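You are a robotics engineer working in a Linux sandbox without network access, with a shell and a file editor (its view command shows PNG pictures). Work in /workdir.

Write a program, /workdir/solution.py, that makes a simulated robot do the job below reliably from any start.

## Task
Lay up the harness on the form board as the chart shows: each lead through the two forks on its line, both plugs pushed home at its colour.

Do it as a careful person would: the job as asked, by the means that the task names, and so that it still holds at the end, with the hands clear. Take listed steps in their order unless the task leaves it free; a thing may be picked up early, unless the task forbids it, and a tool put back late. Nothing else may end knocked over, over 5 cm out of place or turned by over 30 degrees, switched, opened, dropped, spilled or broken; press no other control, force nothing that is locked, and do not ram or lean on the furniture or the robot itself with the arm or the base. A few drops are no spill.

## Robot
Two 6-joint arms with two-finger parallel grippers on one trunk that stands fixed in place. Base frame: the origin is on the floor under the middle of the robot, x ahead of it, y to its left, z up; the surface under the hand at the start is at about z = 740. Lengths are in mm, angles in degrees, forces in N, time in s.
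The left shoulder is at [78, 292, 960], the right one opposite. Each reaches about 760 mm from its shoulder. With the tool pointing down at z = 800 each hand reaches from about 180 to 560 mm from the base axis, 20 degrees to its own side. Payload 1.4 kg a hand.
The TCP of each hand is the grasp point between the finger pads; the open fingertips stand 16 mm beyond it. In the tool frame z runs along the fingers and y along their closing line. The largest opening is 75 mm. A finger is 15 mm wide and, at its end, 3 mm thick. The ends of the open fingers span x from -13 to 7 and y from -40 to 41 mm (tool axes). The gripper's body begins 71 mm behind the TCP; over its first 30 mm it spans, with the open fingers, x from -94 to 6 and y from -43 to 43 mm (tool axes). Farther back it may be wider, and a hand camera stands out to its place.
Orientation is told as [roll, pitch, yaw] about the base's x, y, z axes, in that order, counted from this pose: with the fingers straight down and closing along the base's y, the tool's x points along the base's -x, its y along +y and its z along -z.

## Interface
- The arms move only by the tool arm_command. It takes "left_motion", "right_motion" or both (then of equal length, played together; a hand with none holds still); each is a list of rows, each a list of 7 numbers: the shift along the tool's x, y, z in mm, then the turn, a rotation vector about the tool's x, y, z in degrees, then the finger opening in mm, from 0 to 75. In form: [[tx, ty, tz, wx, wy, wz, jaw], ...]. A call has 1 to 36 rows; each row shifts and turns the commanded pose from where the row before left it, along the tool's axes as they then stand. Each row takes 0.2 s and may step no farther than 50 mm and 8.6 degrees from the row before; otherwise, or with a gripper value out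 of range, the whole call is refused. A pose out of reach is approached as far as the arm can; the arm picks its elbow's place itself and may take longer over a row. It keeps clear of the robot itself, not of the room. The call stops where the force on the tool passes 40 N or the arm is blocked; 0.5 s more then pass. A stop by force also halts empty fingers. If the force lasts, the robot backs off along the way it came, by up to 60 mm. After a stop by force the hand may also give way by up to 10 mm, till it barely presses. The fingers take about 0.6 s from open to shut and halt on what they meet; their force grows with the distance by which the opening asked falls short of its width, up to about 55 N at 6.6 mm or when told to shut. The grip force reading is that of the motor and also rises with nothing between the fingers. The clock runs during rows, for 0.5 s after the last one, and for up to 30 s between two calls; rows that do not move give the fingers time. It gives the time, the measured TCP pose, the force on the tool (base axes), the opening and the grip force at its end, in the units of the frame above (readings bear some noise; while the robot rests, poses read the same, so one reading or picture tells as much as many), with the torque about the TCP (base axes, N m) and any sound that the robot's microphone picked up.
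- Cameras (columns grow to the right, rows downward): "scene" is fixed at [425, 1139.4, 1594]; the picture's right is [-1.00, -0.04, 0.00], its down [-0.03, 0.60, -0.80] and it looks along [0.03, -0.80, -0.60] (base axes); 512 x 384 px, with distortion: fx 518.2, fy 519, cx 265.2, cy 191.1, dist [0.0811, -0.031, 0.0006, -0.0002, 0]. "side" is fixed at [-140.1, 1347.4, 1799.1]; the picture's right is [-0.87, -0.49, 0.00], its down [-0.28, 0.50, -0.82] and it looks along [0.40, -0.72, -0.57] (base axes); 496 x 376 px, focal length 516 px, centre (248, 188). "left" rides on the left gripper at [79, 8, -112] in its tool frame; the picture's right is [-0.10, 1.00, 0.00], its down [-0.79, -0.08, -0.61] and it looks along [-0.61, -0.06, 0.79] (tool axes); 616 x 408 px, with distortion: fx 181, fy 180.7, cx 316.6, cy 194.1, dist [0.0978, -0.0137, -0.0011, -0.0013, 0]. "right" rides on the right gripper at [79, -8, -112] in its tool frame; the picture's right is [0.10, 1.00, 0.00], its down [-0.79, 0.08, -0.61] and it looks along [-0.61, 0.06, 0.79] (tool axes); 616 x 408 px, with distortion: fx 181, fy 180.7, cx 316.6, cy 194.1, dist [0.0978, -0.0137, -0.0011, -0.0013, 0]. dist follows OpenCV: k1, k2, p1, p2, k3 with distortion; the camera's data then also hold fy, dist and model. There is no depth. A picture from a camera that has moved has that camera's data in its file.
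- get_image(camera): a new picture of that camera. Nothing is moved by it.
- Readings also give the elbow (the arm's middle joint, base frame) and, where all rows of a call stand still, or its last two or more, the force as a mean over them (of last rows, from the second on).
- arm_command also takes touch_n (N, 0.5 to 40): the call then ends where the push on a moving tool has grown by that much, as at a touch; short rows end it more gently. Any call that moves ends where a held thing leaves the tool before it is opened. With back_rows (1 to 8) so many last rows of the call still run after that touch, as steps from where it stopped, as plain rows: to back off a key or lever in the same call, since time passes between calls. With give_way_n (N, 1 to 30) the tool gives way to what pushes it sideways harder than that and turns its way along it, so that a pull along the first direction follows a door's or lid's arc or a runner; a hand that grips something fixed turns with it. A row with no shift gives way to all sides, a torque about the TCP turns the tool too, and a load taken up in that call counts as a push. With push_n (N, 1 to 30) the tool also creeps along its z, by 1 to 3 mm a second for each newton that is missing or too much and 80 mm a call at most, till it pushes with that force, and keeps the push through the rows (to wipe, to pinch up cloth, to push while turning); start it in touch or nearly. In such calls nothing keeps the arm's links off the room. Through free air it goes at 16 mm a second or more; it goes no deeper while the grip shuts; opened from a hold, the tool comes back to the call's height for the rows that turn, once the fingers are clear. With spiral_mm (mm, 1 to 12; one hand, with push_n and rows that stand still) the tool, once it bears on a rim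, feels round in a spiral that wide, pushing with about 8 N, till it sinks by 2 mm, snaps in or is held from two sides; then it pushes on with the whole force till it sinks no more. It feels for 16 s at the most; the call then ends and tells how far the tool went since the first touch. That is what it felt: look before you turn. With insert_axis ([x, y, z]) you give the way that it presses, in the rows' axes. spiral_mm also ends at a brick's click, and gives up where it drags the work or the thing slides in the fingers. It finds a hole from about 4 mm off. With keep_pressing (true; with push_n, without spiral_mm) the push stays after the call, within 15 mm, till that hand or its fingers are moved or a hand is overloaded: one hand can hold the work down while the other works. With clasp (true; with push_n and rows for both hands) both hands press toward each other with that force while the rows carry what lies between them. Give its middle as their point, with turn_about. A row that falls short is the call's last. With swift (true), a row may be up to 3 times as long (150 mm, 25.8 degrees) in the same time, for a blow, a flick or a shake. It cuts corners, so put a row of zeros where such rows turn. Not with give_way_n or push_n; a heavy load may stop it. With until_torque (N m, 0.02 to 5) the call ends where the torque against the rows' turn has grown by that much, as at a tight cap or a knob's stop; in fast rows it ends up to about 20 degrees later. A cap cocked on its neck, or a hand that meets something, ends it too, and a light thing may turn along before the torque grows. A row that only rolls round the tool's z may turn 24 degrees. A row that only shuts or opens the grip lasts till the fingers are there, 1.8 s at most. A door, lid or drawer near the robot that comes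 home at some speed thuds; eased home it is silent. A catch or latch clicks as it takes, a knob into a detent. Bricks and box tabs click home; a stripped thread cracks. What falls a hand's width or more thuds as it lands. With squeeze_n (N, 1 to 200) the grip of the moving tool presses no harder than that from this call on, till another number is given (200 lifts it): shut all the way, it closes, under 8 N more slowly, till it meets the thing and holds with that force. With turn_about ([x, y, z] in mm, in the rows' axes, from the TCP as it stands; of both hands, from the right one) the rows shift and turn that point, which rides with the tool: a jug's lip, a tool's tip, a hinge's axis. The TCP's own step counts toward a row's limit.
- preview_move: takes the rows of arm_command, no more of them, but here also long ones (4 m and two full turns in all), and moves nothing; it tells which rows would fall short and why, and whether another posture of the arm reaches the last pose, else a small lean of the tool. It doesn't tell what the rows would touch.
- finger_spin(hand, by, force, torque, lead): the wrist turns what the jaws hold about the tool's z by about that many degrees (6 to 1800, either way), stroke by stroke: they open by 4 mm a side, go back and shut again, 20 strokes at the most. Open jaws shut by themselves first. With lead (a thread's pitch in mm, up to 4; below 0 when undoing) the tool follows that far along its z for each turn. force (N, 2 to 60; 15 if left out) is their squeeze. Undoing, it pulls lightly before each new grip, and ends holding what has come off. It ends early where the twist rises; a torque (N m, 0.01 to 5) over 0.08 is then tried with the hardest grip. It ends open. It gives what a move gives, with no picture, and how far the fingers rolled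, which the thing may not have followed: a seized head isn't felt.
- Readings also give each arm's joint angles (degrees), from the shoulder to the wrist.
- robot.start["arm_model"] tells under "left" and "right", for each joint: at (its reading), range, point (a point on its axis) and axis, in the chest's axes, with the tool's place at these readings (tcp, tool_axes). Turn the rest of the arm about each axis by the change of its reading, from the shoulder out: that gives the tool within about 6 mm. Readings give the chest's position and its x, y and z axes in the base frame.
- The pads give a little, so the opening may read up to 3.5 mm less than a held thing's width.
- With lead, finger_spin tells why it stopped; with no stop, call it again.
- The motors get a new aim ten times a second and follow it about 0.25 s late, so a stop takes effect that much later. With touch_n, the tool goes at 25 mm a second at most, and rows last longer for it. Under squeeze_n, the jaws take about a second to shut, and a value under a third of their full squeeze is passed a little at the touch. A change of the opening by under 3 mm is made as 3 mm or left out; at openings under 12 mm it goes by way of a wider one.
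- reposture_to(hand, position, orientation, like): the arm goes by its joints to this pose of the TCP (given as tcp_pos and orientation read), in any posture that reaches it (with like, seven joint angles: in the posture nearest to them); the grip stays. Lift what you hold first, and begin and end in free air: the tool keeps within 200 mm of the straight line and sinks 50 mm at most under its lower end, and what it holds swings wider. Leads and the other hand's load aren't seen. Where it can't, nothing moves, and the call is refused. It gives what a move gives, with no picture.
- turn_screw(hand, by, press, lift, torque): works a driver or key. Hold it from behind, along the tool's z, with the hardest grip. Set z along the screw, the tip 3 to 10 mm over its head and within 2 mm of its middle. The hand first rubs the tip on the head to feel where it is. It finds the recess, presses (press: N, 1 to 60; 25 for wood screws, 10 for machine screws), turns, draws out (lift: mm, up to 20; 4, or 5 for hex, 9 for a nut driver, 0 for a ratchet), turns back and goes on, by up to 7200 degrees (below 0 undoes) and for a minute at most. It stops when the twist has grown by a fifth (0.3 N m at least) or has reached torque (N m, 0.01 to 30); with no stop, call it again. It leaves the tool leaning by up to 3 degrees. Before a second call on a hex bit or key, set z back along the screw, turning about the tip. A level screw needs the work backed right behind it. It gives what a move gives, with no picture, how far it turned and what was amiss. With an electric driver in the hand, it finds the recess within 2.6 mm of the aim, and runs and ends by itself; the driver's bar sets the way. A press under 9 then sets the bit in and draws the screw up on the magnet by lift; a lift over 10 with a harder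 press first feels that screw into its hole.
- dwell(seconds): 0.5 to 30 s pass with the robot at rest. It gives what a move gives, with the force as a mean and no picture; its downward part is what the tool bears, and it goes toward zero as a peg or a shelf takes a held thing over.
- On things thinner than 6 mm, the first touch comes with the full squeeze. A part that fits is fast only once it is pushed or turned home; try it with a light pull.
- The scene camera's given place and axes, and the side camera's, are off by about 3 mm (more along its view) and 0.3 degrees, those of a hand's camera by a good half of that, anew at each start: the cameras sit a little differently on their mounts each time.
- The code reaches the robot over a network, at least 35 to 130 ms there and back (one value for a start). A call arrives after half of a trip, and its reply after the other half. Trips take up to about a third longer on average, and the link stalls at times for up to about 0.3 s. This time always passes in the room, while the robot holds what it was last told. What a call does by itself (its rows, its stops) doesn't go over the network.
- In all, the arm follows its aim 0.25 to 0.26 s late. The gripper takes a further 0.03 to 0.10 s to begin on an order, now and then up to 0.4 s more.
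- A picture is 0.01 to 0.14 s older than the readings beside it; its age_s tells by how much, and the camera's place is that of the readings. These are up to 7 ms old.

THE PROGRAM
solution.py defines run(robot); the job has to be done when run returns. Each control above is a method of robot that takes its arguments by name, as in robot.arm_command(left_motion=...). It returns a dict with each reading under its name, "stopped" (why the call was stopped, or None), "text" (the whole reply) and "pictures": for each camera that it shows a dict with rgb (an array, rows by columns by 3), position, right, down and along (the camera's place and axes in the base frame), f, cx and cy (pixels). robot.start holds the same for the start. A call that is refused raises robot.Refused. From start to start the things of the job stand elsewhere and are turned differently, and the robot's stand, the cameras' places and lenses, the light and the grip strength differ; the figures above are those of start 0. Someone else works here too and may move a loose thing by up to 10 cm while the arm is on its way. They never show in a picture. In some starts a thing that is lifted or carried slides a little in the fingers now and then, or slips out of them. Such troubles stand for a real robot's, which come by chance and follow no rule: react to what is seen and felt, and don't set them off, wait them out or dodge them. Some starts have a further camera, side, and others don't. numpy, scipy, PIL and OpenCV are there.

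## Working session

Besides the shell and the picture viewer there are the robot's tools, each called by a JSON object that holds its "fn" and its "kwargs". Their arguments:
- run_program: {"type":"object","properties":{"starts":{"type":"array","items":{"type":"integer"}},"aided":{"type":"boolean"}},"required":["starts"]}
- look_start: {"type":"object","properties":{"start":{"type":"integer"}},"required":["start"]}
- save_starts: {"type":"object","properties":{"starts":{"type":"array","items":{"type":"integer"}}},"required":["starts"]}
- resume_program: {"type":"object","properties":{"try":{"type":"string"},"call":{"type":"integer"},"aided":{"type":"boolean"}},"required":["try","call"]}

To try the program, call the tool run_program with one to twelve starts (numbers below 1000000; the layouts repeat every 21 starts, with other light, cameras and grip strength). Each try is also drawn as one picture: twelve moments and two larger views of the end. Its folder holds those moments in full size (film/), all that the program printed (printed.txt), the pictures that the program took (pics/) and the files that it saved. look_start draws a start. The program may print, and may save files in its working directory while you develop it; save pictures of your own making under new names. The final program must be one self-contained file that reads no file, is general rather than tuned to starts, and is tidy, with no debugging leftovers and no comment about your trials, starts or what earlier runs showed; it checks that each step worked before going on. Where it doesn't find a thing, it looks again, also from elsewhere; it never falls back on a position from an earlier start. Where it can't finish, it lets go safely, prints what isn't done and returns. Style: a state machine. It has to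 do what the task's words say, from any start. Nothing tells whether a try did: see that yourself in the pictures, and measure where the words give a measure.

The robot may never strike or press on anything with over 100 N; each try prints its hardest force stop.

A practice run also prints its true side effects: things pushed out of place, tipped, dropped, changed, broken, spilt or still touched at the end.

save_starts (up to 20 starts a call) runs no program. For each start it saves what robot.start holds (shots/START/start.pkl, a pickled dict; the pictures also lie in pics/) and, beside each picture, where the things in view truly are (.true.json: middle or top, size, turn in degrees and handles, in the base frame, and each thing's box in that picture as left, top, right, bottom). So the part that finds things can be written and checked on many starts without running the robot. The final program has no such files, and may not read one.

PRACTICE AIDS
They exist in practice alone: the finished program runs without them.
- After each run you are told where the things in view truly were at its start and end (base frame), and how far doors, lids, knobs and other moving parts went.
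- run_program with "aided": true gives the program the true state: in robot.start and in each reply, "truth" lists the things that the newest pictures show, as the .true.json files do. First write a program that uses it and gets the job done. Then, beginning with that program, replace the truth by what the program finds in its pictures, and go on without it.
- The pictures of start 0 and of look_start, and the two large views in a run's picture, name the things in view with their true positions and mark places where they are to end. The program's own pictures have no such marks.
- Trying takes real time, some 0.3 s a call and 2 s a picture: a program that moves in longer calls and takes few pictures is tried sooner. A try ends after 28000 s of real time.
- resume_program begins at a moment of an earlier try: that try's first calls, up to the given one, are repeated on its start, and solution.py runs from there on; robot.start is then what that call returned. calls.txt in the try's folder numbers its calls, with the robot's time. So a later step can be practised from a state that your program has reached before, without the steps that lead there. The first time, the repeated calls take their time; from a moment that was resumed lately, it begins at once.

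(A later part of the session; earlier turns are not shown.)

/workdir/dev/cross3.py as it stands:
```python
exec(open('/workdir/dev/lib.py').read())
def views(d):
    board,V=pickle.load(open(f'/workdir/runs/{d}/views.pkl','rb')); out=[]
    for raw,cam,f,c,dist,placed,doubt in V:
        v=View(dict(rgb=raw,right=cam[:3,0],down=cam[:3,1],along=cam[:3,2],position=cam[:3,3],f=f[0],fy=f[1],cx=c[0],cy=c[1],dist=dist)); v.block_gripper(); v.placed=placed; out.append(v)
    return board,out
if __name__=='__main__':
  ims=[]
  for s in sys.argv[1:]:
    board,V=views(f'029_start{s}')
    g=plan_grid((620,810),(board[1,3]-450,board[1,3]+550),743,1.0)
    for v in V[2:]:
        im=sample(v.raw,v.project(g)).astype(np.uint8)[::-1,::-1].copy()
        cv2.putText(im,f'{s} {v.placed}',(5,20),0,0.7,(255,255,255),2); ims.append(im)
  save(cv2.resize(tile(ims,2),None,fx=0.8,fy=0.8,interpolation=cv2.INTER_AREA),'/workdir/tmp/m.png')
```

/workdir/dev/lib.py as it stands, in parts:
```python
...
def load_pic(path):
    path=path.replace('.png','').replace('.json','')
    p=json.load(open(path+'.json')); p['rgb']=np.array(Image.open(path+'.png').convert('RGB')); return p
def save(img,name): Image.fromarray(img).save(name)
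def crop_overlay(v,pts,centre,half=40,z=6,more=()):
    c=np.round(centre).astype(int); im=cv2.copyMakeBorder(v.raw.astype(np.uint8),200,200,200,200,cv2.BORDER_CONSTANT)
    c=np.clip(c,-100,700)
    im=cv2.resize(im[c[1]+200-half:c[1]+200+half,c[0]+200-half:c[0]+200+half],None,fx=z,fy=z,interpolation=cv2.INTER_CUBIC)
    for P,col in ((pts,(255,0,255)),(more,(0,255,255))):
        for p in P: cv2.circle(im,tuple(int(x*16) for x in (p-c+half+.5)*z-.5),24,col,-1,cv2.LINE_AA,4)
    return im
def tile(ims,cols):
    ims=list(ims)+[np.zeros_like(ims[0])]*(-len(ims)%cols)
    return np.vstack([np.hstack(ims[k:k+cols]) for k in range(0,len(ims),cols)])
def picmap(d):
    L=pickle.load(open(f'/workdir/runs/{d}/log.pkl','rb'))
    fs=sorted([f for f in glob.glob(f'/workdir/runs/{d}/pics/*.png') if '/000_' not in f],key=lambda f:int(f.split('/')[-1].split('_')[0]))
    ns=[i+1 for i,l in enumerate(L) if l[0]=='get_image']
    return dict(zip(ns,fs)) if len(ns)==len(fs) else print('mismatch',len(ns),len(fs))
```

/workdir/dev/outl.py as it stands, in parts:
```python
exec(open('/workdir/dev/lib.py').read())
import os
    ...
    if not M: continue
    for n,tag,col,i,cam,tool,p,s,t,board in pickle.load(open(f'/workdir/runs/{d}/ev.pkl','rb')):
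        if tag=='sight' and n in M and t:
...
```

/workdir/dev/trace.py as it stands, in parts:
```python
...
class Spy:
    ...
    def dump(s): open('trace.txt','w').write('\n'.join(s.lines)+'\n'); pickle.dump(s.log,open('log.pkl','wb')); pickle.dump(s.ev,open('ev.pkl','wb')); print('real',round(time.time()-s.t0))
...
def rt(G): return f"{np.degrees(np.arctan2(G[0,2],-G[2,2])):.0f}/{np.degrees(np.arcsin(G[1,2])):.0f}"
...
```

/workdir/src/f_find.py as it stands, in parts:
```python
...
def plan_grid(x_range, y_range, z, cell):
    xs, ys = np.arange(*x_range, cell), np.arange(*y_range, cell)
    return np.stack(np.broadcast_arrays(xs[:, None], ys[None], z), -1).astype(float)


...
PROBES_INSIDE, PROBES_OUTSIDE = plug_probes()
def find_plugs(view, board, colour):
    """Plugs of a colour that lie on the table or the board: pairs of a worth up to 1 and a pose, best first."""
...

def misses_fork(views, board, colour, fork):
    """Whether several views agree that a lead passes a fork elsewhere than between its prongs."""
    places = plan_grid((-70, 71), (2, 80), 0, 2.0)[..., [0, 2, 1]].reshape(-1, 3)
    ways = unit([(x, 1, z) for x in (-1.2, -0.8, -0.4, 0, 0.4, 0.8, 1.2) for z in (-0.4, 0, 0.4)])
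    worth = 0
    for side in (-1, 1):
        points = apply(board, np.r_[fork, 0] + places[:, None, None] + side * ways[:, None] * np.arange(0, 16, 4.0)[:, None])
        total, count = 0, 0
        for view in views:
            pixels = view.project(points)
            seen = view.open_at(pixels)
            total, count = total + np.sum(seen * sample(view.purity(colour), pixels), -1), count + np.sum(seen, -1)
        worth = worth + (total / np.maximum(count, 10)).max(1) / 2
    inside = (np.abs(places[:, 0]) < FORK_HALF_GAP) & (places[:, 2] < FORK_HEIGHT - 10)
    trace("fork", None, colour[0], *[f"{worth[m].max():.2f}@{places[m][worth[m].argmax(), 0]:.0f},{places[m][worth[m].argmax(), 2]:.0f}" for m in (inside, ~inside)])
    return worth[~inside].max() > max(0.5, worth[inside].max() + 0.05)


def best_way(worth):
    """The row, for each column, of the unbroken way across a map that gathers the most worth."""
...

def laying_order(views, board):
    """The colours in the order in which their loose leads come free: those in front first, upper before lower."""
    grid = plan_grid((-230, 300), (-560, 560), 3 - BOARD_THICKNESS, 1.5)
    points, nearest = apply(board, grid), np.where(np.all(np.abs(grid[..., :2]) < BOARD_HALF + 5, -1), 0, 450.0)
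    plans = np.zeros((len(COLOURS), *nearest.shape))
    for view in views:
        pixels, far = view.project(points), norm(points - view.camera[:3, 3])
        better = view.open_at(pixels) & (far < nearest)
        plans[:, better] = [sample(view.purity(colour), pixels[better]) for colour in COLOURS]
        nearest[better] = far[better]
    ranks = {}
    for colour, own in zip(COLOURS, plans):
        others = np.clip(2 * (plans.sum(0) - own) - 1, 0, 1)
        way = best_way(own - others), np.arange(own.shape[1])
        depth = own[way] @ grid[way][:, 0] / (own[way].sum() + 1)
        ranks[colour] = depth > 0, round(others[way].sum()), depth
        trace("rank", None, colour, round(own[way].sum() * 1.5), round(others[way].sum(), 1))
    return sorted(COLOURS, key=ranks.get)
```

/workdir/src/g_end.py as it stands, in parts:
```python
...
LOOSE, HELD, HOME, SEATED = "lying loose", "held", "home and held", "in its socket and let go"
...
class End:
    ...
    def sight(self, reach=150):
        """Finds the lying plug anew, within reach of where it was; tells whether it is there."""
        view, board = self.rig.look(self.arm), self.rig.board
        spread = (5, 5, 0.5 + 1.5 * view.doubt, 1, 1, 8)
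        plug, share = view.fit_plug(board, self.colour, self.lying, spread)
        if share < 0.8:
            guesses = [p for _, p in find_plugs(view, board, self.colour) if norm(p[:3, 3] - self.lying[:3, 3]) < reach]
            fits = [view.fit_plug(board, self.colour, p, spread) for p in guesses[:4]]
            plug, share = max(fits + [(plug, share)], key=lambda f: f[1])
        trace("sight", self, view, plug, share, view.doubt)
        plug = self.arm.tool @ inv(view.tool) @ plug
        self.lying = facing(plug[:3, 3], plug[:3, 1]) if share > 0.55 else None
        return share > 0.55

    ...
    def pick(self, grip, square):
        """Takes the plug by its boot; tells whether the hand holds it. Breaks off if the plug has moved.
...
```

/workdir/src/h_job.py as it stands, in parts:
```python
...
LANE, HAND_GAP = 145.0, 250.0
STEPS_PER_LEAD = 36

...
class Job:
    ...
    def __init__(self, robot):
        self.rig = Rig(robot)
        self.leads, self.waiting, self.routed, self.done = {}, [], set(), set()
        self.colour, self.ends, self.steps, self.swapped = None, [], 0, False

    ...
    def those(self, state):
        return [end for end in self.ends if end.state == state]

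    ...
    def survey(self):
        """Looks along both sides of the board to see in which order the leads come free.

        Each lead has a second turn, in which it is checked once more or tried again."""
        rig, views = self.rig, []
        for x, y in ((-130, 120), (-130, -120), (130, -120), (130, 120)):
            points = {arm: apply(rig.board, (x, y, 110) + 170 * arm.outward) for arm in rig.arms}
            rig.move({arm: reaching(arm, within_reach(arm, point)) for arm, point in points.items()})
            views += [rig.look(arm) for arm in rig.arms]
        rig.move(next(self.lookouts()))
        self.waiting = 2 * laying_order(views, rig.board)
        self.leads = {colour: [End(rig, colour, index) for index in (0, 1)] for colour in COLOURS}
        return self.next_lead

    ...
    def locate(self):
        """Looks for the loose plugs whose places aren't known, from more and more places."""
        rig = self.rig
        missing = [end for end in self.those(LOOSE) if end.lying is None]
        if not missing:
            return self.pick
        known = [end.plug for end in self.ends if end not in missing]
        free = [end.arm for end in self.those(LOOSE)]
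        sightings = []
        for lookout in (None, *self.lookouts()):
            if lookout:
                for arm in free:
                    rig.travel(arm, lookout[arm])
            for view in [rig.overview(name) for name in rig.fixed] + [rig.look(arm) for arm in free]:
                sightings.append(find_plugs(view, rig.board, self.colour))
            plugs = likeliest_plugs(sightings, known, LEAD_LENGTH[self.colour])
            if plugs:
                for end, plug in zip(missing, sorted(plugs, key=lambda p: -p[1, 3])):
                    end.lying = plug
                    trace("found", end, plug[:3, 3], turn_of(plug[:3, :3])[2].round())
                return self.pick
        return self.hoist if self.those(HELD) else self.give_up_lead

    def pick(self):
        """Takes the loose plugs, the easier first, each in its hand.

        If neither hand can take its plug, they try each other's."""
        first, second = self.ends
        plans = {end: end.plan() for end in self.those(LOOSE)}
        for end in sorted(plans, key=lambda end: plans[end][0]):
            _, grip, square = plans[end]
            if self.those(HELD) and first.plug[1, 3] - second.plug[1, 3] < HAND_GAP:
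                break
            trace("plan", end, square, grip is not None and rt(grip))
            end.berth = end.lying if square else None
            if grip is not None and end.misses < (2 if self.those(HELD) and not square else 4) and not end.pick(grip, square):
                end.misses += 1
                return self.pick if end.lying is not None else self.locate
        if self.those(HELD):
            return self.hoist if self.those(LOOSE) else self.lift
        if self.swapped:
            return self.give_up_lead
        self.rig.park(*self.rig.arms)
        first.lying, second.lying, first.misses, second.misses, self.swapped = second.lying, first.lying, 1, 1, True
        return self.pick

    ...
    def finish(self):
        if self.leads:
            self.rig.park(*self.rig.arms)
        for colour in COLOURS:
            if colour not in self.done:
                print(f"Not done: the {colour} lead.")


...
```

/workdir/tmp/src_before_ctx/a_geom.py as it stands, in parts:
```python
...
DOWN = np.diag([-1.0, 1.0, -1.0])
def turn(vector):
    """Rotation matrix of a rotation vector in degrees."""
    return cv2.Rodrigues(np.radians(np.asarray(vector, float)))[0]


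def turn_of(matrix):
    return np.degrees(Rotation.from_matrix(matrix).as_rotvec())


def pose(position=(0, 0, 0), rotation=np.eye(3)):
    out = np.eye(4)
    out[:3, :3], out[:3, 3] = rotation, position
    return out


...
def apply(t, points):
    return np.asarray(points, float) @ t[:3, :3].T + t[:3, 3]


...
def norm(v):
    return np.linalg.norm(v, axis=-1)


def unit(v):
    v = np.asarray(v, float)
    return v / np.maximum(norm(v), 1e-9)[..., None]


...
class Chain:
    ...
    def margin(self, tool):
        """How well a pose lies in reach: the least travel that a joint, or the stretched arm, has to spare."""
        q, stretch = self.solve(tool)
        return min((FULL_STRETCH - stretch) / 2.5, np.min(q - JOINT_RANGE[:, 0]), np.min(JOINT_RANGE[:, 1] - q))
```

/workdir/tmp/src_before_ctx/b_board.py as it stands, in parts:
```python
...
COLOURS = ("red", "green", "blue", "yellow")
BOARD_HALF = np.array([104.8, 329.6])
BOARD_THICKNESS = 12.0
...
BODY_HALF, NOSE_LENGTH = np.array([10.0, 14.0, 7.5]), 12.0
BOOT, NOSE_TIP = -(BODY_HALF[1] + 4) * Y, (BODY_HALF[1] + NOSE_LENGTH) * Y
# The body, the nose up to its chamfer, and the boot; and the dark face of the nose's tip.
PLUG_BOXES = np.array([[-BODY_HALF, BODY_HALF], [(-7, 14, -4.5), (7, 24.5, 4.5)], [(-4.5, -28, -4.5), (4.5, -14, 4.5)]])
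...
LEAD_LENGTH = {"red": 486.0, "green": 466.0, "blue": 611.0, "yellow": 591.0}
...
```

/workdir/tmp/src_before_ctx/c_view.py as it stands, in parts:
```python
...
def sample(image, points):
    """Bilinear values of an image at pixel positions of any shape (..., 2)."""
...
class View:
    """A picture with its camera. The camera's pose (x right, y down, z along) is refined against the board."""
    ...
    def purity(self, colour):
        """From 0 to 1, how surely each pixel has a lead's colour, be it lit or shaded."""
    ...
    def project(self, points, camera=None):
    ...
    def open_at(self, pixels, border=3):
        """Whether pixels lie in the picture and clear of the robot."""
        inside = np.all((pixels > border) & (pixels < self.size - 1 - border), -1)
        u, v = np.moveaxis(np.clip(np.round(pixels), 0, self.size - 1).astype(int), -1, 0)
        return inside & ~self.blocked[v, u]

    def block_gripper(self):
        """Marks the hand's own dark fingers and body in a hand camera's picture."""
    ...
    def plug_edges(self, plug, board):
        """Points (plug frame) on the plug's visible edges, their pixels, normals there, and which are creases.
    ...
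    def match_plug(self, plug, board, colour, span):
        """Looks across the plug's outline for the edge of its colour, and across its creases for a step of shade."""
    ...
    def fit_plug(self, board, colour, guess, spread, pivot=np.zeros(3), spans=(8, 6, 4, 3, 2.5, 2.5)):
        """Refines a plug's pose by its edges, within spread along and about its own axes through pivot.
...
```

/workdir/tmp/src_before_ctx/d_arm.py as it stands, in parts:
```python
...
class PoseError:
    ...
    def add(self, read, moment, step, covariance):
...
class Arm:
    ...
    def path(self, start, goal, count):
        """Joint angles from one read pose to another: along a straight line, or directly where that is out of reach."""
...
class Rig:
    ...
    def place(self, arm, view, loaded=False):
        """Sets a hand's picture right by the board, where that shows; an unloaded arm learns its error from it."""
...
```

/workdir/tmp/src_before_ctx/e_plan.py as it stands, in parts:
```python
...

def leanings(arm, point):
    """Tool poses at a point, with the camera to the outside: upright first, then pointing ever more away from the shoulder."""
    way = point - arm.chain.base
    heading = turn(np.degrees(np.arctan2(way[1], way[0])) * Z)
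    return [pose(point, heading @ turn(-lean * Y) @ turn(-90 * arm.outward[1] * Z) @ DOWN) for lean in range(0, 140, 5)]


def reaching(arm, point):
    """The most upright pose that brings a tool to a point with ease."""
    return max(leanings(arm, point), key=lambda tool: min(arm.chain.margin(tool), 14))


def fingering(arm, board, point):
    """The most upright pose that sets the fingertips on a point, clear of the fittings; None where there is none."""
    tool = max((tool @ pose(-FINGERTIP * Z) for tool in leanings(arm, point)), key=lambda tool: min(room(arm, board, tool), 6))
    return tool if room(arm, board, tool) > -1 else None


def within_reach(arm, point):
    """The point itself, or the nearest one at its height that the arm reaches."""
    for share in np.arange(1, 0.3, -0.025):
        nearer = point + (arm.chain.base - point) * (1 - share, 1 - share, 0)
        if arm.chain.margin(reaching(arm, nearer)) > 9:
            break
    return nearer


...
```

View /workdir/tmp/m.png

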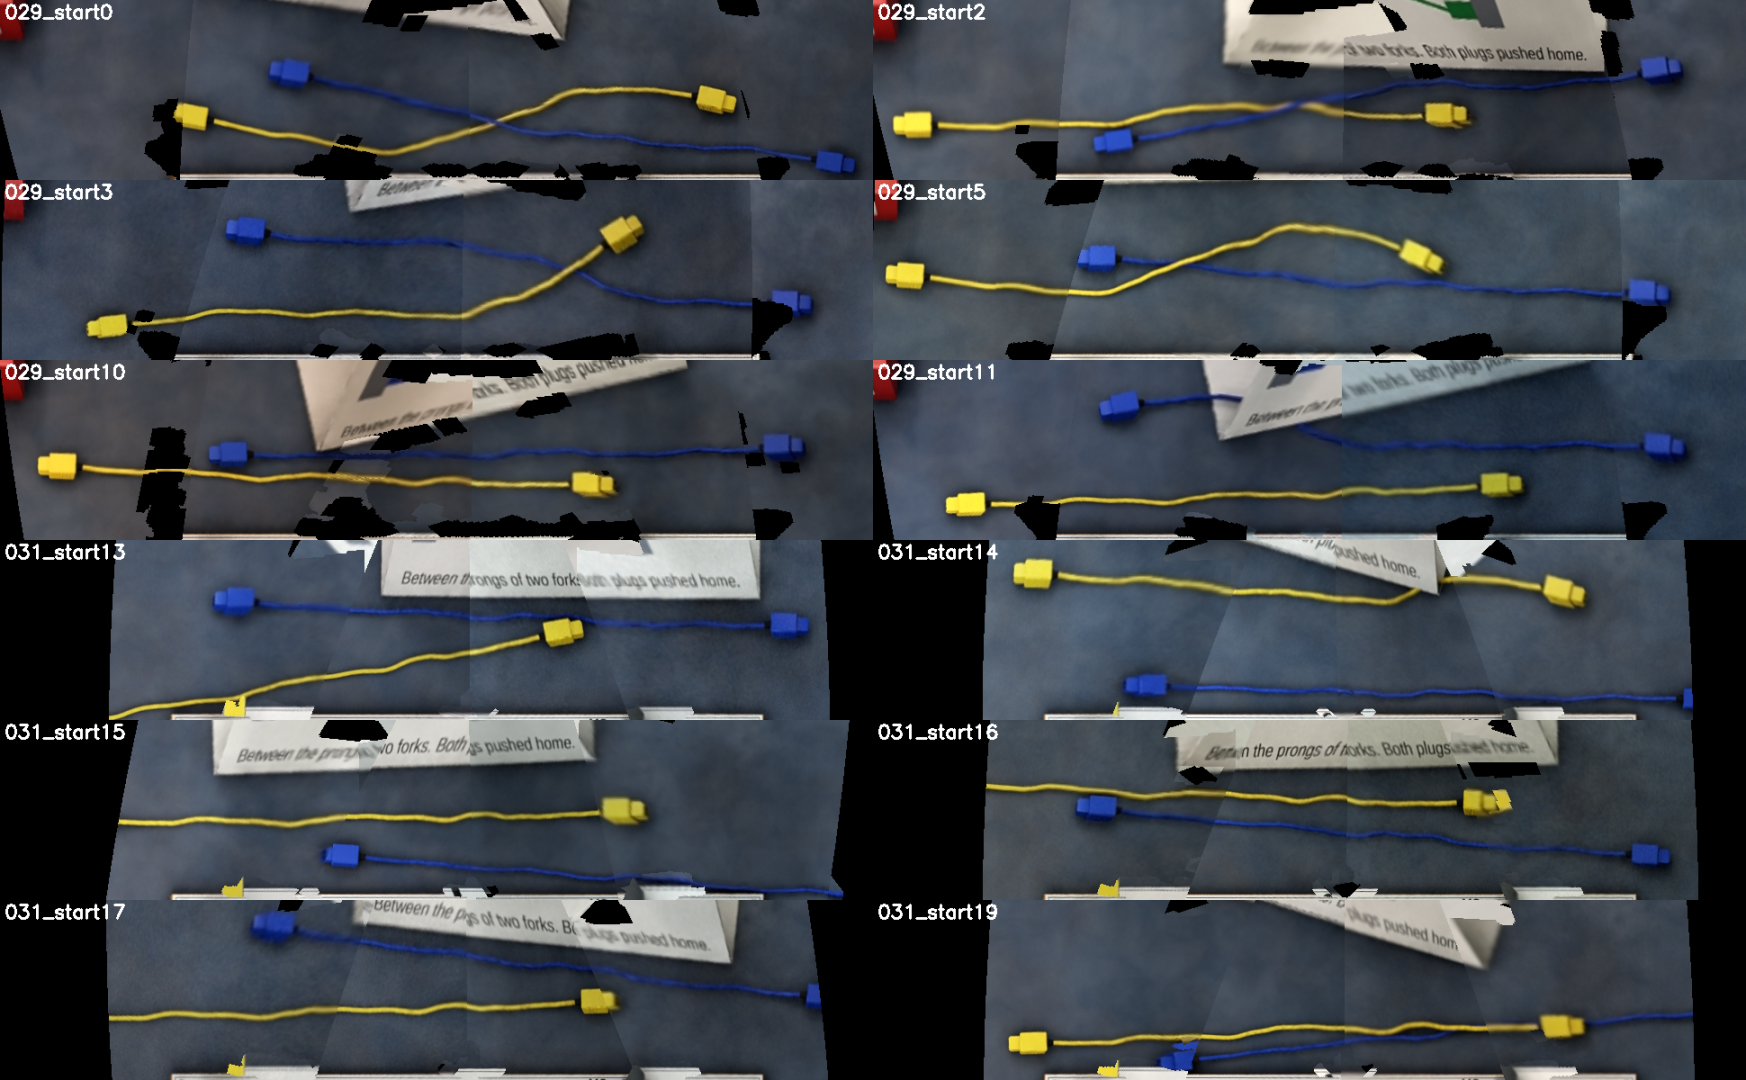

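```bash
cd /workdir; python3 - <<'E'
p='src/f_find.py'; s=open(p).read()
a=s.index('def laying_order(views, board):')
s=s[:a]+'''def trace_leads(views, board):
    """Follows the loose leads across the table.

    Gives their colours in the order in which they come free (those in front first, upper before lower),
    and the colours of those that run into the chart's fold and out of it again."""
    cell = 1.5
    grid = plan_grid((-230, 300), (-560, 560), 3 - BOARD_THICKNESS, cell)
    points, nearest = apply(board, grid), np.where(np.all(np.abs(grid[..., :2]) < BOARD_HALF + 5, -1), 0, 450.0)
    plans, white, dark = np.zeros((len(COLOURS), *nearest.shape)), np.zeros(nearest.shape), np.zeros(nearest.shape)
    for view in views:
        pixels, far = view.project(points), norm(points - view.camera[:3, 3])
        better, close = view.open_at(pixels) & (far < nearest), view.open_at(pixels) & (far < 350)
        plans[:, better] = [sample(view.purity(colour), pixels[better]) for colour in COLOURS]
        nearest[better] = far[better]
        bright = sample(view.maps["white"], pixels) > 0.42
        white, dark = white + (close & bright), dark + (close & ~bright)
    paper = (white > dark) & (grid[..., 0] > BOARD_HALF[0] + 45)
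    paper = cv2.morphologyEx(paper.astype(np.uint8), cv2.MORPH_CLOSE, np.ones((15, 15), np.uint8)) > 0
    ranks, caught = {}, set()
    for colour, own in zip(COLOURS, plans):
        others = np.clip(2 * (plans.sum(0) - own) - 1, 0, 1)
        way = best_way(own - others), np.arange(own.shape[1])
        depth = own[way] @ grid[way][:, 0] / (own[way].sum() + 1)
        ranks[colour] = depth > 0, round(others[way].sum()), depth
        bare = cell * np.cumsum(own[way] * ~paper[way])
        hidden = cell * np.sum(paper[way] & (bare > 30) & (bare < bare[-1] - 30))
        trace("rank", None, colour, round(bare[-1]), round(others[way].sum(), 1), hidden)
        if hidden > 12:
            caught.add(colour)
    return sorted(COLOURS, key=ranks.get), caught


'''
open(p,'w').write(s)
E
cat > dev/caught.py <<'E'
__name__='x'
exec(open('/workdir/dev/cross3.py').read())
import os
out=[]
def trace(tag,e,*a): out.append(a)
for d in sorted(os.listdir('/workdir/runs')):
    if os.path.exists(f'/workdir/runs/{d}/views.pkl'):
        board,V=views(d); out.clear(); r=trace_leads(V,board); print(d,''.join(c[0] for c in r[0]),r[1],[(a[0][0],a[1],a[3]) for a in out])
E
python3 dev/caught.py | sed 's/np.float64//g'
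```

```text
029_start0 rgby set() [('r', 211, (0.0)), ('g', 367, (0.0)), ('b', 651, (0.0)), ('y', 606, (3.0))]
029_start1 rgby {'yellow'} [('r', 209, (0.0)), ('g', 253, (0.0)), ('b', 661, (0.0)), ('y', 606, (27.0))]
029_start10 rgyb {'yellow'} [('r', 162, (0.0)), ('g', 305, (0.0)), ('b', 660, (0.0)), ('y', 594, (40.5))]
029_start11 rgyb {'blue'} [('r', 195, (0.0)), ('g', 227, (0.0)), ('b', 562, (87.0)), ('y', 615, (0.0))]
029_start2 rgby set() [('r', 254, (0.0)), ('g', 343, (0.0)), ('b', 649, (1.5)), ('y', 588, (9.0))]
029_start3 rgyb {'yellow'} [('r', 320, (0.0)), ('g', 170, (0.0)), ('b', 621, (1.5)), ('y', 601, (13.5))]
029_start4 rgyb set() [('r', 209, (0.0)), ('g', 199, (0.0)), ('b', 637, (0.0)), ('y', 625, (0.0))]
029_start5 rgyb {'yellow'} [('r', 365, (0.0)), ('g', 168, (0.0)), ('b', 644, (0.0)), ('y', 580, (33.0))]
029_start6 rgby set() [('r', 198, (0.0)), ('g', 219, (0.0)), ('b', 659, (0.0)), ('y', 599, (0.0))]
029_start7 rgyb {'yellow'} [('r', 115, (0.0)), ('g', 266, (0.0)), ('b', 643, (0.0)), ('y', 601, (19.5))]
029_start8 rgby set() [('r', 222, (0.0)), ('g', 297, (0.0)), ('b', 614, (0.0)), ('y', 625, (0.0))]
029_start9 rgby set() [('r', 183, (0.0)), ('g', 297, (0.0)), ('b', 634, (0.0)), ('y', 634, (4.5))]
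031_start1 rgby set() [('r', 495, (0.0)), ('g', 414, (0.0)), ('b', 608, (0.0)), ('y', 570, (0.0))]
031_start11 rgyb {'blue'} [('r', 469, (0.0)), ('g', 435, (0.0)), ('b', 581, (61.5)), ('y', 596, (0.0))]
031_start12 rgby set() [('r', 420, (0.0)), ('g', 507, (0.0)), ('b', 580, (0.0)), ('y', 549, (0.0))]
031_start13 rgyb set() [('r', 452, (0.0)), ('g', 469, (0.0)), ('b', 660, (0.0)), ('y', 525, (0.0))]
031_start14 rgby {'yellow'} [('r', 490, (0.0)), ('g', 412, (0.0)), ('b', 628, (0.0)), ('y', 603, (24.0))]
031_start15 rgby set() [('r', 439, (0.0)), ('g', 463, (0.0)), ('b', 576, (0.0)), ('y', 590, (0.0))]
031_start16 rgby set() [('r', 531, (0.0)), ('g', 454, (0.0)), ('b', 659, (0.0)), ('y', 577, (1.5))]
031_start17 rgyb set() [('r', 533, (0.0)), ('g', 475, (0.0)), ('b', 631, (0.0)), ('y', 563, (0.0))]
031_start18 rgby set() [('r', 534, (0.0)), ('g', 465, (0.0)), ('b', 516, (0.0)), ('y', 510, (0.0))]
031_start19 rgyb set() [('r', 429, (0.0)), ('g', 501, (0.0)), ('b', 457, (0.0)), ('y', 638, (0.0))]
```

```bash
cd /workdir; python3 - <<'E'
p='src/f_find.py'; s=open(p).read()
s=s.replace('''        bright = sample(view.maps["white"], pixels) > 0.42
''','''        rgb = sample(view.rgb, pixels)
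        bright = rgb.min(2) > np.maximum(0.42, 0.75 * rgb.max(2))
''')
s=s.replace('''    paper = (white > dark) & (grid[..., 0] > BOARD_HALF[0] + 45)
    paper = cv2.morphologyEx(paper.astype(np.uint8), cv2.MORPH_CLOSE, np.ones((15, 15), np.uint8)) > 0
''','''    paper = ((white > dark) & (grid[..., 0] > BOARD_HALF[0] + 45)).astype(np.uint8)
    for operation, size in ((cv2.MORPH_OPEN, 3), (cv2.MORPH_CLOSE, 15)):
        paper = cv2.morphologyEx(paper, operation, np.ones((size, size), np.uint8))
''')
s=s.replace('own[way] * ~paper[way]','own[way] * (1 - paper[way])').replace('np.sum(paper[way] & (bare > 30) & (bare < bare[-1] - 30))','np.sum(paper[way] * (bare > 30) * (bare < bare[-1] - 30))')
open(p,'w').write(s)
E
python3 dev/caught.py | sed 's/np.float64//g' | awk '{print $1,$2,$3,$(NF-3),$NF}' | tr '\n' ';'
```

```text
029_start0 rgby set() (0.0)), (0.0))];029_start1 rgby set() (0.0)), (0.0))];029_start10 rgyb set() (0.0)), (0.0))];029_start11 rgyb {'blue'} (87.0)), (0.0))];029_start2 rgby set() (0.0)), (0.0))];029_start3 rgyb set() (0.0)), (0.0))];029_start4 rgyb set() (0.0)), (0.0))];029_start5 rgyb set() (0.0)), (0.0))];029_start6 rgby set() (0.0)), (0.0))];029_start7 rgyb set() (0.0)), (0.0))];029_start8 rgby set() (0.0)), (0.0))];029_start9 rgby set() (0.0)), (0.0))];031_start1 rgby set() (0.0)), (0.0))];031_start11 rgyb {'blue'} (61.5)), (0.0))];031_start12 rgby set() (0.0)), (0.0))];031_start13 rgyb set() (0.0)), (0.0))];031_start14 rgby {'yellow'} (0.0)), (13.5))];031_start15 rgby set() (0.0)), (0.0))];031_start16 rgby set() (0.0)), (0.0))];031_start17 rgyb set() (0.0)), (0.0))];031_start18 rgby set() (0.0)), (0.0))];031_start19 rgyb set() (0.0)), (0.0))];
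```

```bash
cd /workdir; cat > dev/dbg_sight.py <<'E'
exec(open('/workdir/dev/lib.py').read())
d=sys.argv[1]; M=picmap(d); ims=[]
for n,tag,col,i,cam,tool,p,s,t,board in pickle.load(open(f'/workdir/runs/{d}/ev.pkl','rb')):
    if str(n) in sys.argv[2:] and n in M:
        v=View(load_pic(M[n])); v.block_gripper(); v.camera=cam
        pts,uv,nn,cr=v.plug_edges(p,board); m=v.match_plug(p,board,col,2.5); c=v.project(p[:3,3])
        ims.append(crop_overlay(v,uv,c,40,5,m[1])); raw=v.raw; v.raw=np.repeat(255*v.purity(col)[...,None],3,2); ims.append(crop_overlay(v,[],c,40,5)); print(n,s,v.white,len(uv),len(m[1]),[ (round(w,2),q[:3,3],turn_of(q[:3,:3])[2].round()) for w,q in find_plugs(v,board,col)])
save(tile(ims,4),'/workdir/tmp/m.png')
E
python3 dev/dbg_sight.py 044_start39 277 409 416 406
```

```text
277 0.27906976744186046 [210. 215. 219.] 73 50 [(0.92, array([646.7 ,  -6.75, 747.5 ]), np.float64(0.0))]
406 0.925 [163. 172. 178.] 61 55 [(0.71, array([ 661.82, -648.25,  747.5 ]), np.float64(-180.0))]
409 0.3488372093023256 [203. 207. 210.] 65 46 [(0.89, array([ 649.31, -624.75,  747.5 ]), np.float64(0.0))]
416 0.8 [170. 180. 186.] 69 46 [(0.68, array([ 654.32, -645.75,  747.5 ]), np.float64(-180.0))]
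```

View /workdir/tmp/m.png

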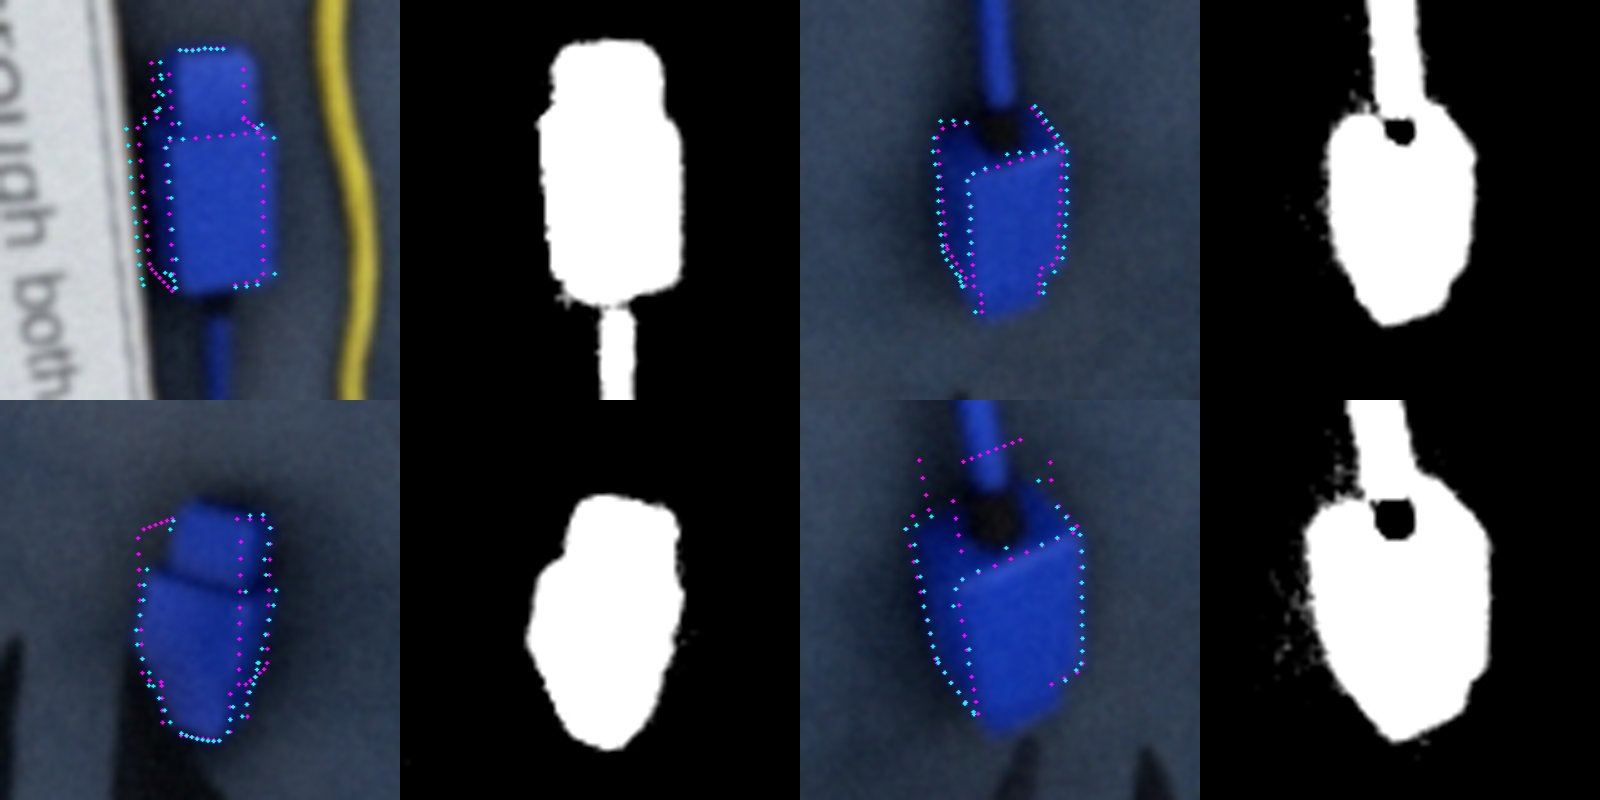

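```bash
cd /workdir; python3 - <<'E'
def sub(p,a,b):
    s=open(p).read(); assert s.count(a)==1,(p,a,s.count(a)); open(p,'w').write(s.replace(a,b))
sub('src/f_find.py','if hidden > 12:','if hidden > 5:')
sub('src/g_end.py','''        if share < 0.8:
            guesses = [p for _, p in find_plugs(view, board, self.colour) if norm(p[:3, 3] - self.lying[:3, 3]) < reach]
            fits = [view.fit_plug(board, self.colour, p, spread) for p in guesses[:4]]
            plug, share = max(fits + [(plug, share)], key=lambda f: f[1])
''','''        if share < 0.88:
            rough = [f for f in find_plugs(view, board, self.colour) if norm((f[1] - self.lying)[:3, 3]) < reach][:3]
            fits = [view.fit_plug(board, self.colour, guess, spread) for _, p in rough for guess in (p, p @ END_FOR_END)]
            plug, share = max([(plug, share), *fits, *[(p, 0.65 * worth) for worth, p in rough]], key=lambda f: f[1])
''')
sub('src/b_board.py','''# The body, the nose up''','''END_FOR_END = pose(NOSE_LENGTH / 2 * Y, turn(180 * Z))
# The body, the nose up''')
sub('src/f_find.py','''def misses_fork(''','''def pointing_away(plug, other, length):
    """A plug's pose, turned end for end if it points at its fellow although the lead between them lies straight."""
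    way = (plug - other)[:3, 3]
    return plug @ END_FOR_END if norm(way) > 0.9 * length and unit(way) @ plug[:3, 1] < -0.3 else plug


def misses_fork(''')
sub('src/h_job.py','''                    end.lying = plug
                    trace("found", end, plug[:3, 3], turn_of(plug[:3, :3])[2].round())
''','''                    other = next(p for p in known + plugs if p is not plug)
                    end.lying = pointing_away(plug, other, LEAD_LENGTH[self.colour])
                    trace("found", end, plug[:3, 3], turn_of(plug[:3, :3])[2].round(), end.lying is not plug)
''')
sub('src/h_job.py','''        """Takes the loose plugs, the easier first, each in its hand.

        If neither hand can take its plug, they try each other's."""''','''        """Takes the loose plugs, the easier first, each in its hand.

        After misses any grip will do that carries the plug to a better place.
        If neither hand can take its plug, they try each other's."""''')
sub('src/h_job.py','''            trace("plan", end, square, grip is not None and rt(grip))
            end.berth = end.lying if square else None
            if grip is not None and end.misses < (2 if self.those(HELD) and not square else 4) and not end.pick(grip, square):
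''','''            tries = 2 if self.those(HELD) and not square else 5
            square = square and end.misses < 2
            trace("plan", end, square, grip is not None and rt(grip))
            end.berth = end.lying if square else None
            if grip is not None and end.misses < tries and not end.pick(grip, square):
''')
sub('src/h_job.py','''        self.waiting = 2 * laying_order(views, rig.board)
''','''        order, self.caught = trace_leads(views, rig.board)
        self.waiting = 2 * [colour for colour in order if colour not in self.caught]
''')
sub('src/h_job.py','''        Each lead has a second turn, in which it is checked once more or tried again."""''','''        Each lead has a second turn, in which it is checked once more or tried again.
        One that is caught in the chart's fold is left alone: pulling it would drag the chart along."""''')
sub('src/h_job.py','''self.leads, self.waiting, self.routed, self.done = {}, [], set(), set()''','''self.leads, self.waiting, self.caught, self.routed, self.done = {}, [], set(), set(), set()''')
sub('src/h_job.py','''print(f"Not done: the {colour} lead.")''','''print(f"Not done: the {colour} lead" + (", which is caught in the chart." if colour in self.caught else "."))''')
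sub('src/h_job.py','STEPS_PER_LEAD = 36','STEPS_PER_LEAD = 44')
s=open('src/e_plan.py').read(); a=s.index('def fingering('); b=s.index('def within_reach('); s=s[:a]+s[b:]
a=s.index('def leanings('); b=s.index('def within_reach(')
s=s[:a]+'''def reaching(arm, point):
    """The most upright pose, with the camera to the outside, that brings a tool to a point with ease."""
    way = point - arm.chain.base
    heading, upright = turn(np.degrees(np.arctan2(way[1], way[0])) * Z), turn(-90 * arm.outward[1] * Z) @ DOWN
    tools = [pose(point, heading @ turn(-lean * Y) @ upright) for lean in range(0, 140, 5)]
    return max(tools, key=lambda tool: min(arm.chain.margin(tool), 14))


'''+s[b:]
open('src/e_plan.py','w').write(s)
E
bash dev/mk.sh dev/main.py; cat > dev/resight.py <<'E'
exec(open('/workdir/dev/lib.py').read())
import os,time
# replays every sight with a poor or middling share through the new candidate choice
for d in sorted(os.listdir('/workdir/runs')):
    if d[:3] not in sys.argv[1:]: continue
    M=picmap(d)
    for n,tag,col,i,cam,tool,p,s,t,board in pickle.load(open(f'/workdir/runs/{d}/ev.pkl','rb')):
        if tag=='sight' and s<0.88 and n in M and t:
            v=View(load_pic(M[n])); v.block_gripper(); v.camera=cam; spread=(5,5,2,1,1,8)
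            rough=[f for f in find_plugs(v,board,col) if norm((f[1]-p)[:3,3])<150][:3]
            fits=[v.fit_plug(board,col,g,spread) for _,q in rough for g in (q,q@END_FOR_END)]
            C=[(p,s),*fits,*[(q,0.65*w) for w,q in rough]]; k=max(range(len(C)),key=lambda k:C[k][1])
            dy=lambda q:round((np.degrees(np.arctan2(-q[0,1],q[1,1]))-t['yaw']+180)%360-180)
            print(d,n,col[0],[(round(float(c[1]),2),dy(c[0])) for c in C],'->',k,'moved',norm((C[k][0]-p)[:2,3]).round(1))
E
python3 dev/resight.py 036 044 | cut -c1-150
```

```text
036_start13 115 g [(0.84, 0), (0.84, 0), (0.75, 180), (0.65, -2)] -> 0 moved 0.0
036_start13 323 y [(0.33, -160), (0.36, -160), (0.97, 1), (0.46, -164)] -> 2 moved 10.0
036_start15 106 g [(0.86, 0), (0.86, 0), (0.7, -180), (0.64, -4)] -> 0 moved 0.0
036_start16 133 g [(0.86, -1), (0.89, -1), (0.74, 179), (0.63, -3)] -> 1 moved 0.2
036_start16 135 g [(0.8, -1), (0.82, -1), (0.7, -180), (0.64, -3)] -> 1 moved 0.1
036_start16 206 b [(0.73, 1), (0.7, 0), (0.61, -179), (0.64, -5)] -> 0 moved 0.0
036_start16 215 b [(0.84, 0), (0.84, 0), (0.63, -179), (0.62, -5)] -> 0 moved 0.0
036_start17 144 g [(0.86, 1), (0.86, 1), (0.68, 180), (0.64, -1)] -> 0 moved 0.0
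036_start19 41 r [(0.84, -2), (0.81, -2), (0.69, 177), (0.65, 1)] -> 0 moved 0.0
036_start19 229 y [(0.86, 1), (0.88, 1), (0.71, -178), (0.61, -1)] -> 1 moved 0.8
036_start19 231 y [(0.76, 2), (0.76, 2), (0.61, -177), (0.57, -1)] -> 0 moved 0.0
036_start19 346 b [(0.81, 1), (0.81, 1), (0.6, -179), (0.6, -3)] -> 0 moved 0.0
036_start19 348 b [(0.88, -2), (0.88, -2), (0.7, 178), (0.6, -3)] -> 0 moved 0.0
036_start19 356 b [(0.67, 0), (0.56, 3), (0.48, -178), (0.65, 3)] -> 0 moved 0.0
036_start19 358 b [(0.63, -1), (0.6, -1), (0.47, -180), (0.64, 3)] -> 3 moved 1.4
036_start4 112 g [(0.87, -1), (0.87, -1), (0.68, 179), (0.65, -1)] -> 0 moved 0.0
036_start4 327 b [(0.86, -1), (0.88, -1), (0.63, 178), (0.63, -3)] -> 1 moved 0.1
036_start6 123 g [(0.82, 0), (0.84, 0), (0.66, -180), (0.61, 2)] -> 1 moved 0.1
036_start6 373 y [(0.86, 0), (0.86, 0), (0.85, 180), (0.63, 0)] -> 0 moved 0.0
036_start7 147 g [(0.84, 0), (0.84, 0), (0.73, 179), (0.6, 4)] -> 0 moved 0.0
036_start7 150 g [(0.84, 0), (0.82, 0), (0.64, 180), (0.62, 4)] -> 0 moved 0.0
036_start7 157 g [(0.87, 0), (0.87, 0), (0.68, 180), (0.65, 0)] -> 0 moved 0.0
036_start7 385 b [(0.88, 0), (0.88, 0), (0.63, 180), (0.61, -5)] -> 0 moved 0.0
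036_start7 397 b [(0.87, 0), (0.87, 0), (0.68, 179), (0.46, 1)] -> 0 moved 0.0
036_start7 424 b [(0.81, 0), (0.81, 0), (0.26, -169), (0.64, 4)] -> 0 moved 0.0
036_start8 131 g [(0.86, 0), (0.86, 0), (0.72, -180), (0.65, -1)] -> 0 moved 0.0
036_start8 355 y [(0.38, 158), (0.4, 158), (0.95, -1), (0.0, 178), (0.0, -2), (0.0, -2), (0.0, 178), (0.44, 158), (0.3, 178), (0.3, -2)] -> 2 moved 9.
036_start8 494 y [(0.86, -1), (0.85, -1), (0.78, 178), (0.58, -6)] -> 0 moved 0.0
044_start21 342 y [(0.87, 0), (0.89, 0), (0.75, -180), (0.65, 3)] -> 1 moved 0.4
044_start22 346 y [(0.33, 158), (0.3, 158), (0.97, -2), (0.46, 155)] -> 2 moved 9.2
044_start22 388 y [(0.86, -1), (0.89, -1), (0.69, 179), (0.64, 5)] -> 1 moved 0.4
044_start23 120 g [(0.82, -1), (0.82, 0), (0.75, 179), (0.64, -1)] -> 0 moved 0.0
044_start23 129 g [(0.82, 0), (0.86, 0), (0.7, -180), (0.63, -1)] -> 1 moved 0.2
044_start23 131 g [(0.82, -1), (0.82, -1), (0.79, 179), (0.64, -1)] -> 0 moved 0.0
044_start23 198 b [(0.74, 1), (0.74, 1), (0.6, -178), (0.64, 1)] -> 0 moved 0.0
044_start23 200 b [(0.81, 0), (0.81, 0), (0.62, -179), (0.65, 1)] -> 0 moved 0.0
044_start23 319 y [(0.88, 0), (0.88, 0), (0.74, 180), (0.54, 2)] -> 0 moved 0.0
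044_start26 105 g [(0.8, -180)] -> 0 moved 0.0
044_start26 107 g [(0.8, 179)] -> 0 moved 0.0
044_start26 117 g [(0.57, 178)] -> 0 moved 0.0
044_start26 127 g [(0.5, -180)] -> 0 moved 0.0
044_start26 136 g [(0.87, 0), (0.89, 0), (0.7, -179), (0.63, 2)] -> 1 moved 0.2
044_start26 238 y [(0.84, 1), (0.87, 1), (0.77, -180), (0.63, 4)] -> 1 moved 0.3
044_start29 123 g [(0.84, -1), (0.84, -1), (0.71, 180), (0.65, -1)] -> 0 moved 0.0
044_start30 118 g [(0.8, 0), (0.82, 0), (0.77, -179), (0.64, 4)] -> 1 moved 0.4
044_start31 123 g [(0.87, 0), (0.91, 0), (0.82, -180), (0.63, -4)] -> 1 moved 0.2
044_start31 224 y [(0.84, 0), (0.91, 0), (0.77, -180), (0.61, 1)] -> 1 moved 0.4
044_start31 320 b [(0.88, -1), (0.88, -1), (0.67, 179), (0.62, -1)] -> 0 moved 0.0
044_start31 322 b [(0.85, -1), (0.85, -1), (0.71, 179), (0.6, -1)] -> 0 moved 0.0
044_start33 143 g [(0.86, 0), (0.86, 0), (0.84, 180), (0.63, 4)] -> 0 moved 0.0
044_start39 138 g [(0.74, 0), (0.74, 0), (0.56, -178), (0.63, 5)] -> 0 moved 0.0
044_start39 140 g [(0.88, 1), (0.9, 1), (0.72, -180), (0.61, 5)] -> 1 moved 0.2
044_start39 277 b [(0.28, -1), (0.33, -1), (0.3, 180), (0.6, -1)] -> 3 moved 2.7
044_start39 319 y [(0.81, 1), (0.93, 1), (0.81, -179), (0.63, -3)] -> 1 moved 0.7
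044_start39 409 b [(0.35, -166), (0.44, -167), (0.84, 1), (0.58, -179)] -> 2 moved 8.4
044_start39 416 b [(0.8, -180), (0.79, -1), (0.46, -180), (0.44, 1)] -> 0 moved 0.0
044_start40 121 g [(0.84, -1), (0.84, -1), (0.7, 179), (0.64, -1)] -> 1 moved 0.3
044_start40 123 g [(0.8, 0), (0.8, 0), (0.79, -180), (0.64, -1)] -> 0 moved 0.0
044_start40 188 y [(0.84, 1), (0.84, 1), (0.71, -178), (0.65, -1)] -> 0 moved 0.0
044_start40 190 y [(0.77, 1), (0.72, 1), (0.66, -178), (0.61, -1)] -> 0 moved 0.0
044_start40 330 b [(0.51, 0), (0.47, 0), (0.5, -176), (0.64, 4)] -> 3 moved 2.2
044_start40 335 b [(0.67, 1), (0.7, 1), (0.62, -178), (0.62, 4)] -> 1 moved 0.3
```

```bash
cd /workdir; cat > dev/flip.py <<'E'
exec(open('/workdir/dev/lib.py').read())
import os,time
def heading(v,col,p):
    # how much likelier the plug points this way than the other
    def m(pts,kind):
        uv=v.project(apply(p,pts)); ok=v.open_at(uv)
        val=sample(v.purity(col),uv)
        return val[ok].mean() if ok.any() else np.nan
    nose=m([(x,y,4.5) for x in (-5,0,5) for y in (17,20,23)],0); boot=m([(x,y,3) for x in (-5,0,5) for y in (-17,-20,-23)],0)
    return nose,boot
R=[]
for d in sorted(os.listdir('/workdir/runs')):
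    if d[:3] not in sys.argv[1:]: continue
    M=picmap(d)
    for n,tag,col,i,cam,tool,p,s,t,board in pickle.load(open(f'/workdir/runs/{d}/ev.pkl','rb')):
        if tag=='sight' and n in M and t:
            v=View(load_pic(M[n])); v.block_gripper(); v.camera=cam; spread=(5,5,2,1,1,8)
            q,s2=v.fit_plug(board,col,p@END_FOR_END,spread)
            dy=lambda q:round((np.degrees(np.arctan2(-q[0,1],q[1,1]))-t['yaw']+180)%360-180)
            C=[(p,s),(q,s2)]
            if abs(dy(p))>90: C=C[::-1]
            row=[]
            for c,sh in C:
                w=0
                for probes,sign in ((PROBES_INSIDE,1),(PROBES_OUTSIDE,-1)):
                    uv=v.project(apply(c,probes)); ok=v.open_at(uv); w+=sign*(sample(v.purity(col),uv)*ok).sum()/max(ok.sum(),1)
                row+=[sh,w,*heading(v,col,c)]
            R.append((d,n,col,row))
pickle.dump(R,open('/workdir/tmp/flip.pkl','wb'))
A=np.array([r[3] for r in R]); print(len(A))
for name,m in (('share',A[:,0]-A[:,4]),('worth',A[:,1]-A[:,5]),('sum',A[:,0]-A[:,4]+A[:,1]-A[:,5]),('sum2',A[:,0]-A[:,4]+2*(A[:,1]-A[:,5]))):
    print(name,np.nanpercentile(m,[0,0.5,1,5,50]))
m=A[:,0]-A[:,4]+A[:,1]-A[:,5]
for k in np.argsort(m)[:6]: print(R[k][:3],A[k])
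print('right worth',np.percentile(A[:,1],[0,1,5,50]),'flipped',np.percentile(A[:,5],[50,95,99,100]))
E
python3 dev/flip.py 036 044; python3 dev/dbg_sight.py 044_start26 105 117; grep -v " ~ " runs/044_start26/trace.txt | awk '$1>=95 && $1<=108' | cut -c1-120
```

```text
485
share [0.01 0.02 0.03 0.1  0.18]
worth [-0.05  0.05  0.08  0.2   0.37]
sum [0.16 0.23 0.28 0.36 0.55]
sum2 [0.27 0.35 0.49 0.59 0.92]
('044_start39', 277, 'blue') [0.28 0.79 1.   0.59 0.27 0.64 1.   0.33]
('044_start39', 406, 'blue') [0.93 0.65 1.   0.7  0.8  0.58 0.7  1.  ]
('044_start40', 330, 'blue') [0.51 0.9  1.   0.47 0.4  0.79 1.   0.36]
('036_start6', 373, 'yellow') [0.86 0.87 1.   0.91 0.85 0.62 0.85 1.  ]
('044_start31', 123, 'green') [0.87 0.93 1.   0.84 0.85 0.68 0.68 1.  ]
('044_start39', 427, 'blue') [0.95 0.69 1.   0.67 0.78 0.59 0.65 1.  ]
right worth [0.37 0.4  0.53 0.94] flipped [0.56 0.7  0.81 0.92]
105 0.8 [115. 134. 140.] 53 37 []
117 0.5681818181818182 [108. 126. 132.] 60 29 []
95 survey rA (146, 160) 0.00  err [-1.   0.8  0. ] y-2 p-1
97 survey rA (221, 243) 0.00  err [-1.   0.8  0. ] y-2 p-1
98 fork  r 0.70@-4,2 0.39@-14,76
98 fork  r 1.00@-6,2 0.81@-12,2
98 STATE  next_lead red
98 STATE  locate green
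102 found gA [390.3 -48.5 747.5] -0.0
102 found gB [ 357.7 -517.5  747.5] -0.0
102 STATE  pick green
102 plan gB True 0/0
105 sight gB (0, 0) 0.80  err [-0.4  0.8 -2. ] y-180 p-0 2.9
107 sight gB (0, 0) 0.80  err [-0.5  2.7  5.1] y179 p-2 2.9
108 low gB [-0.9  0.1 -0.6]
```

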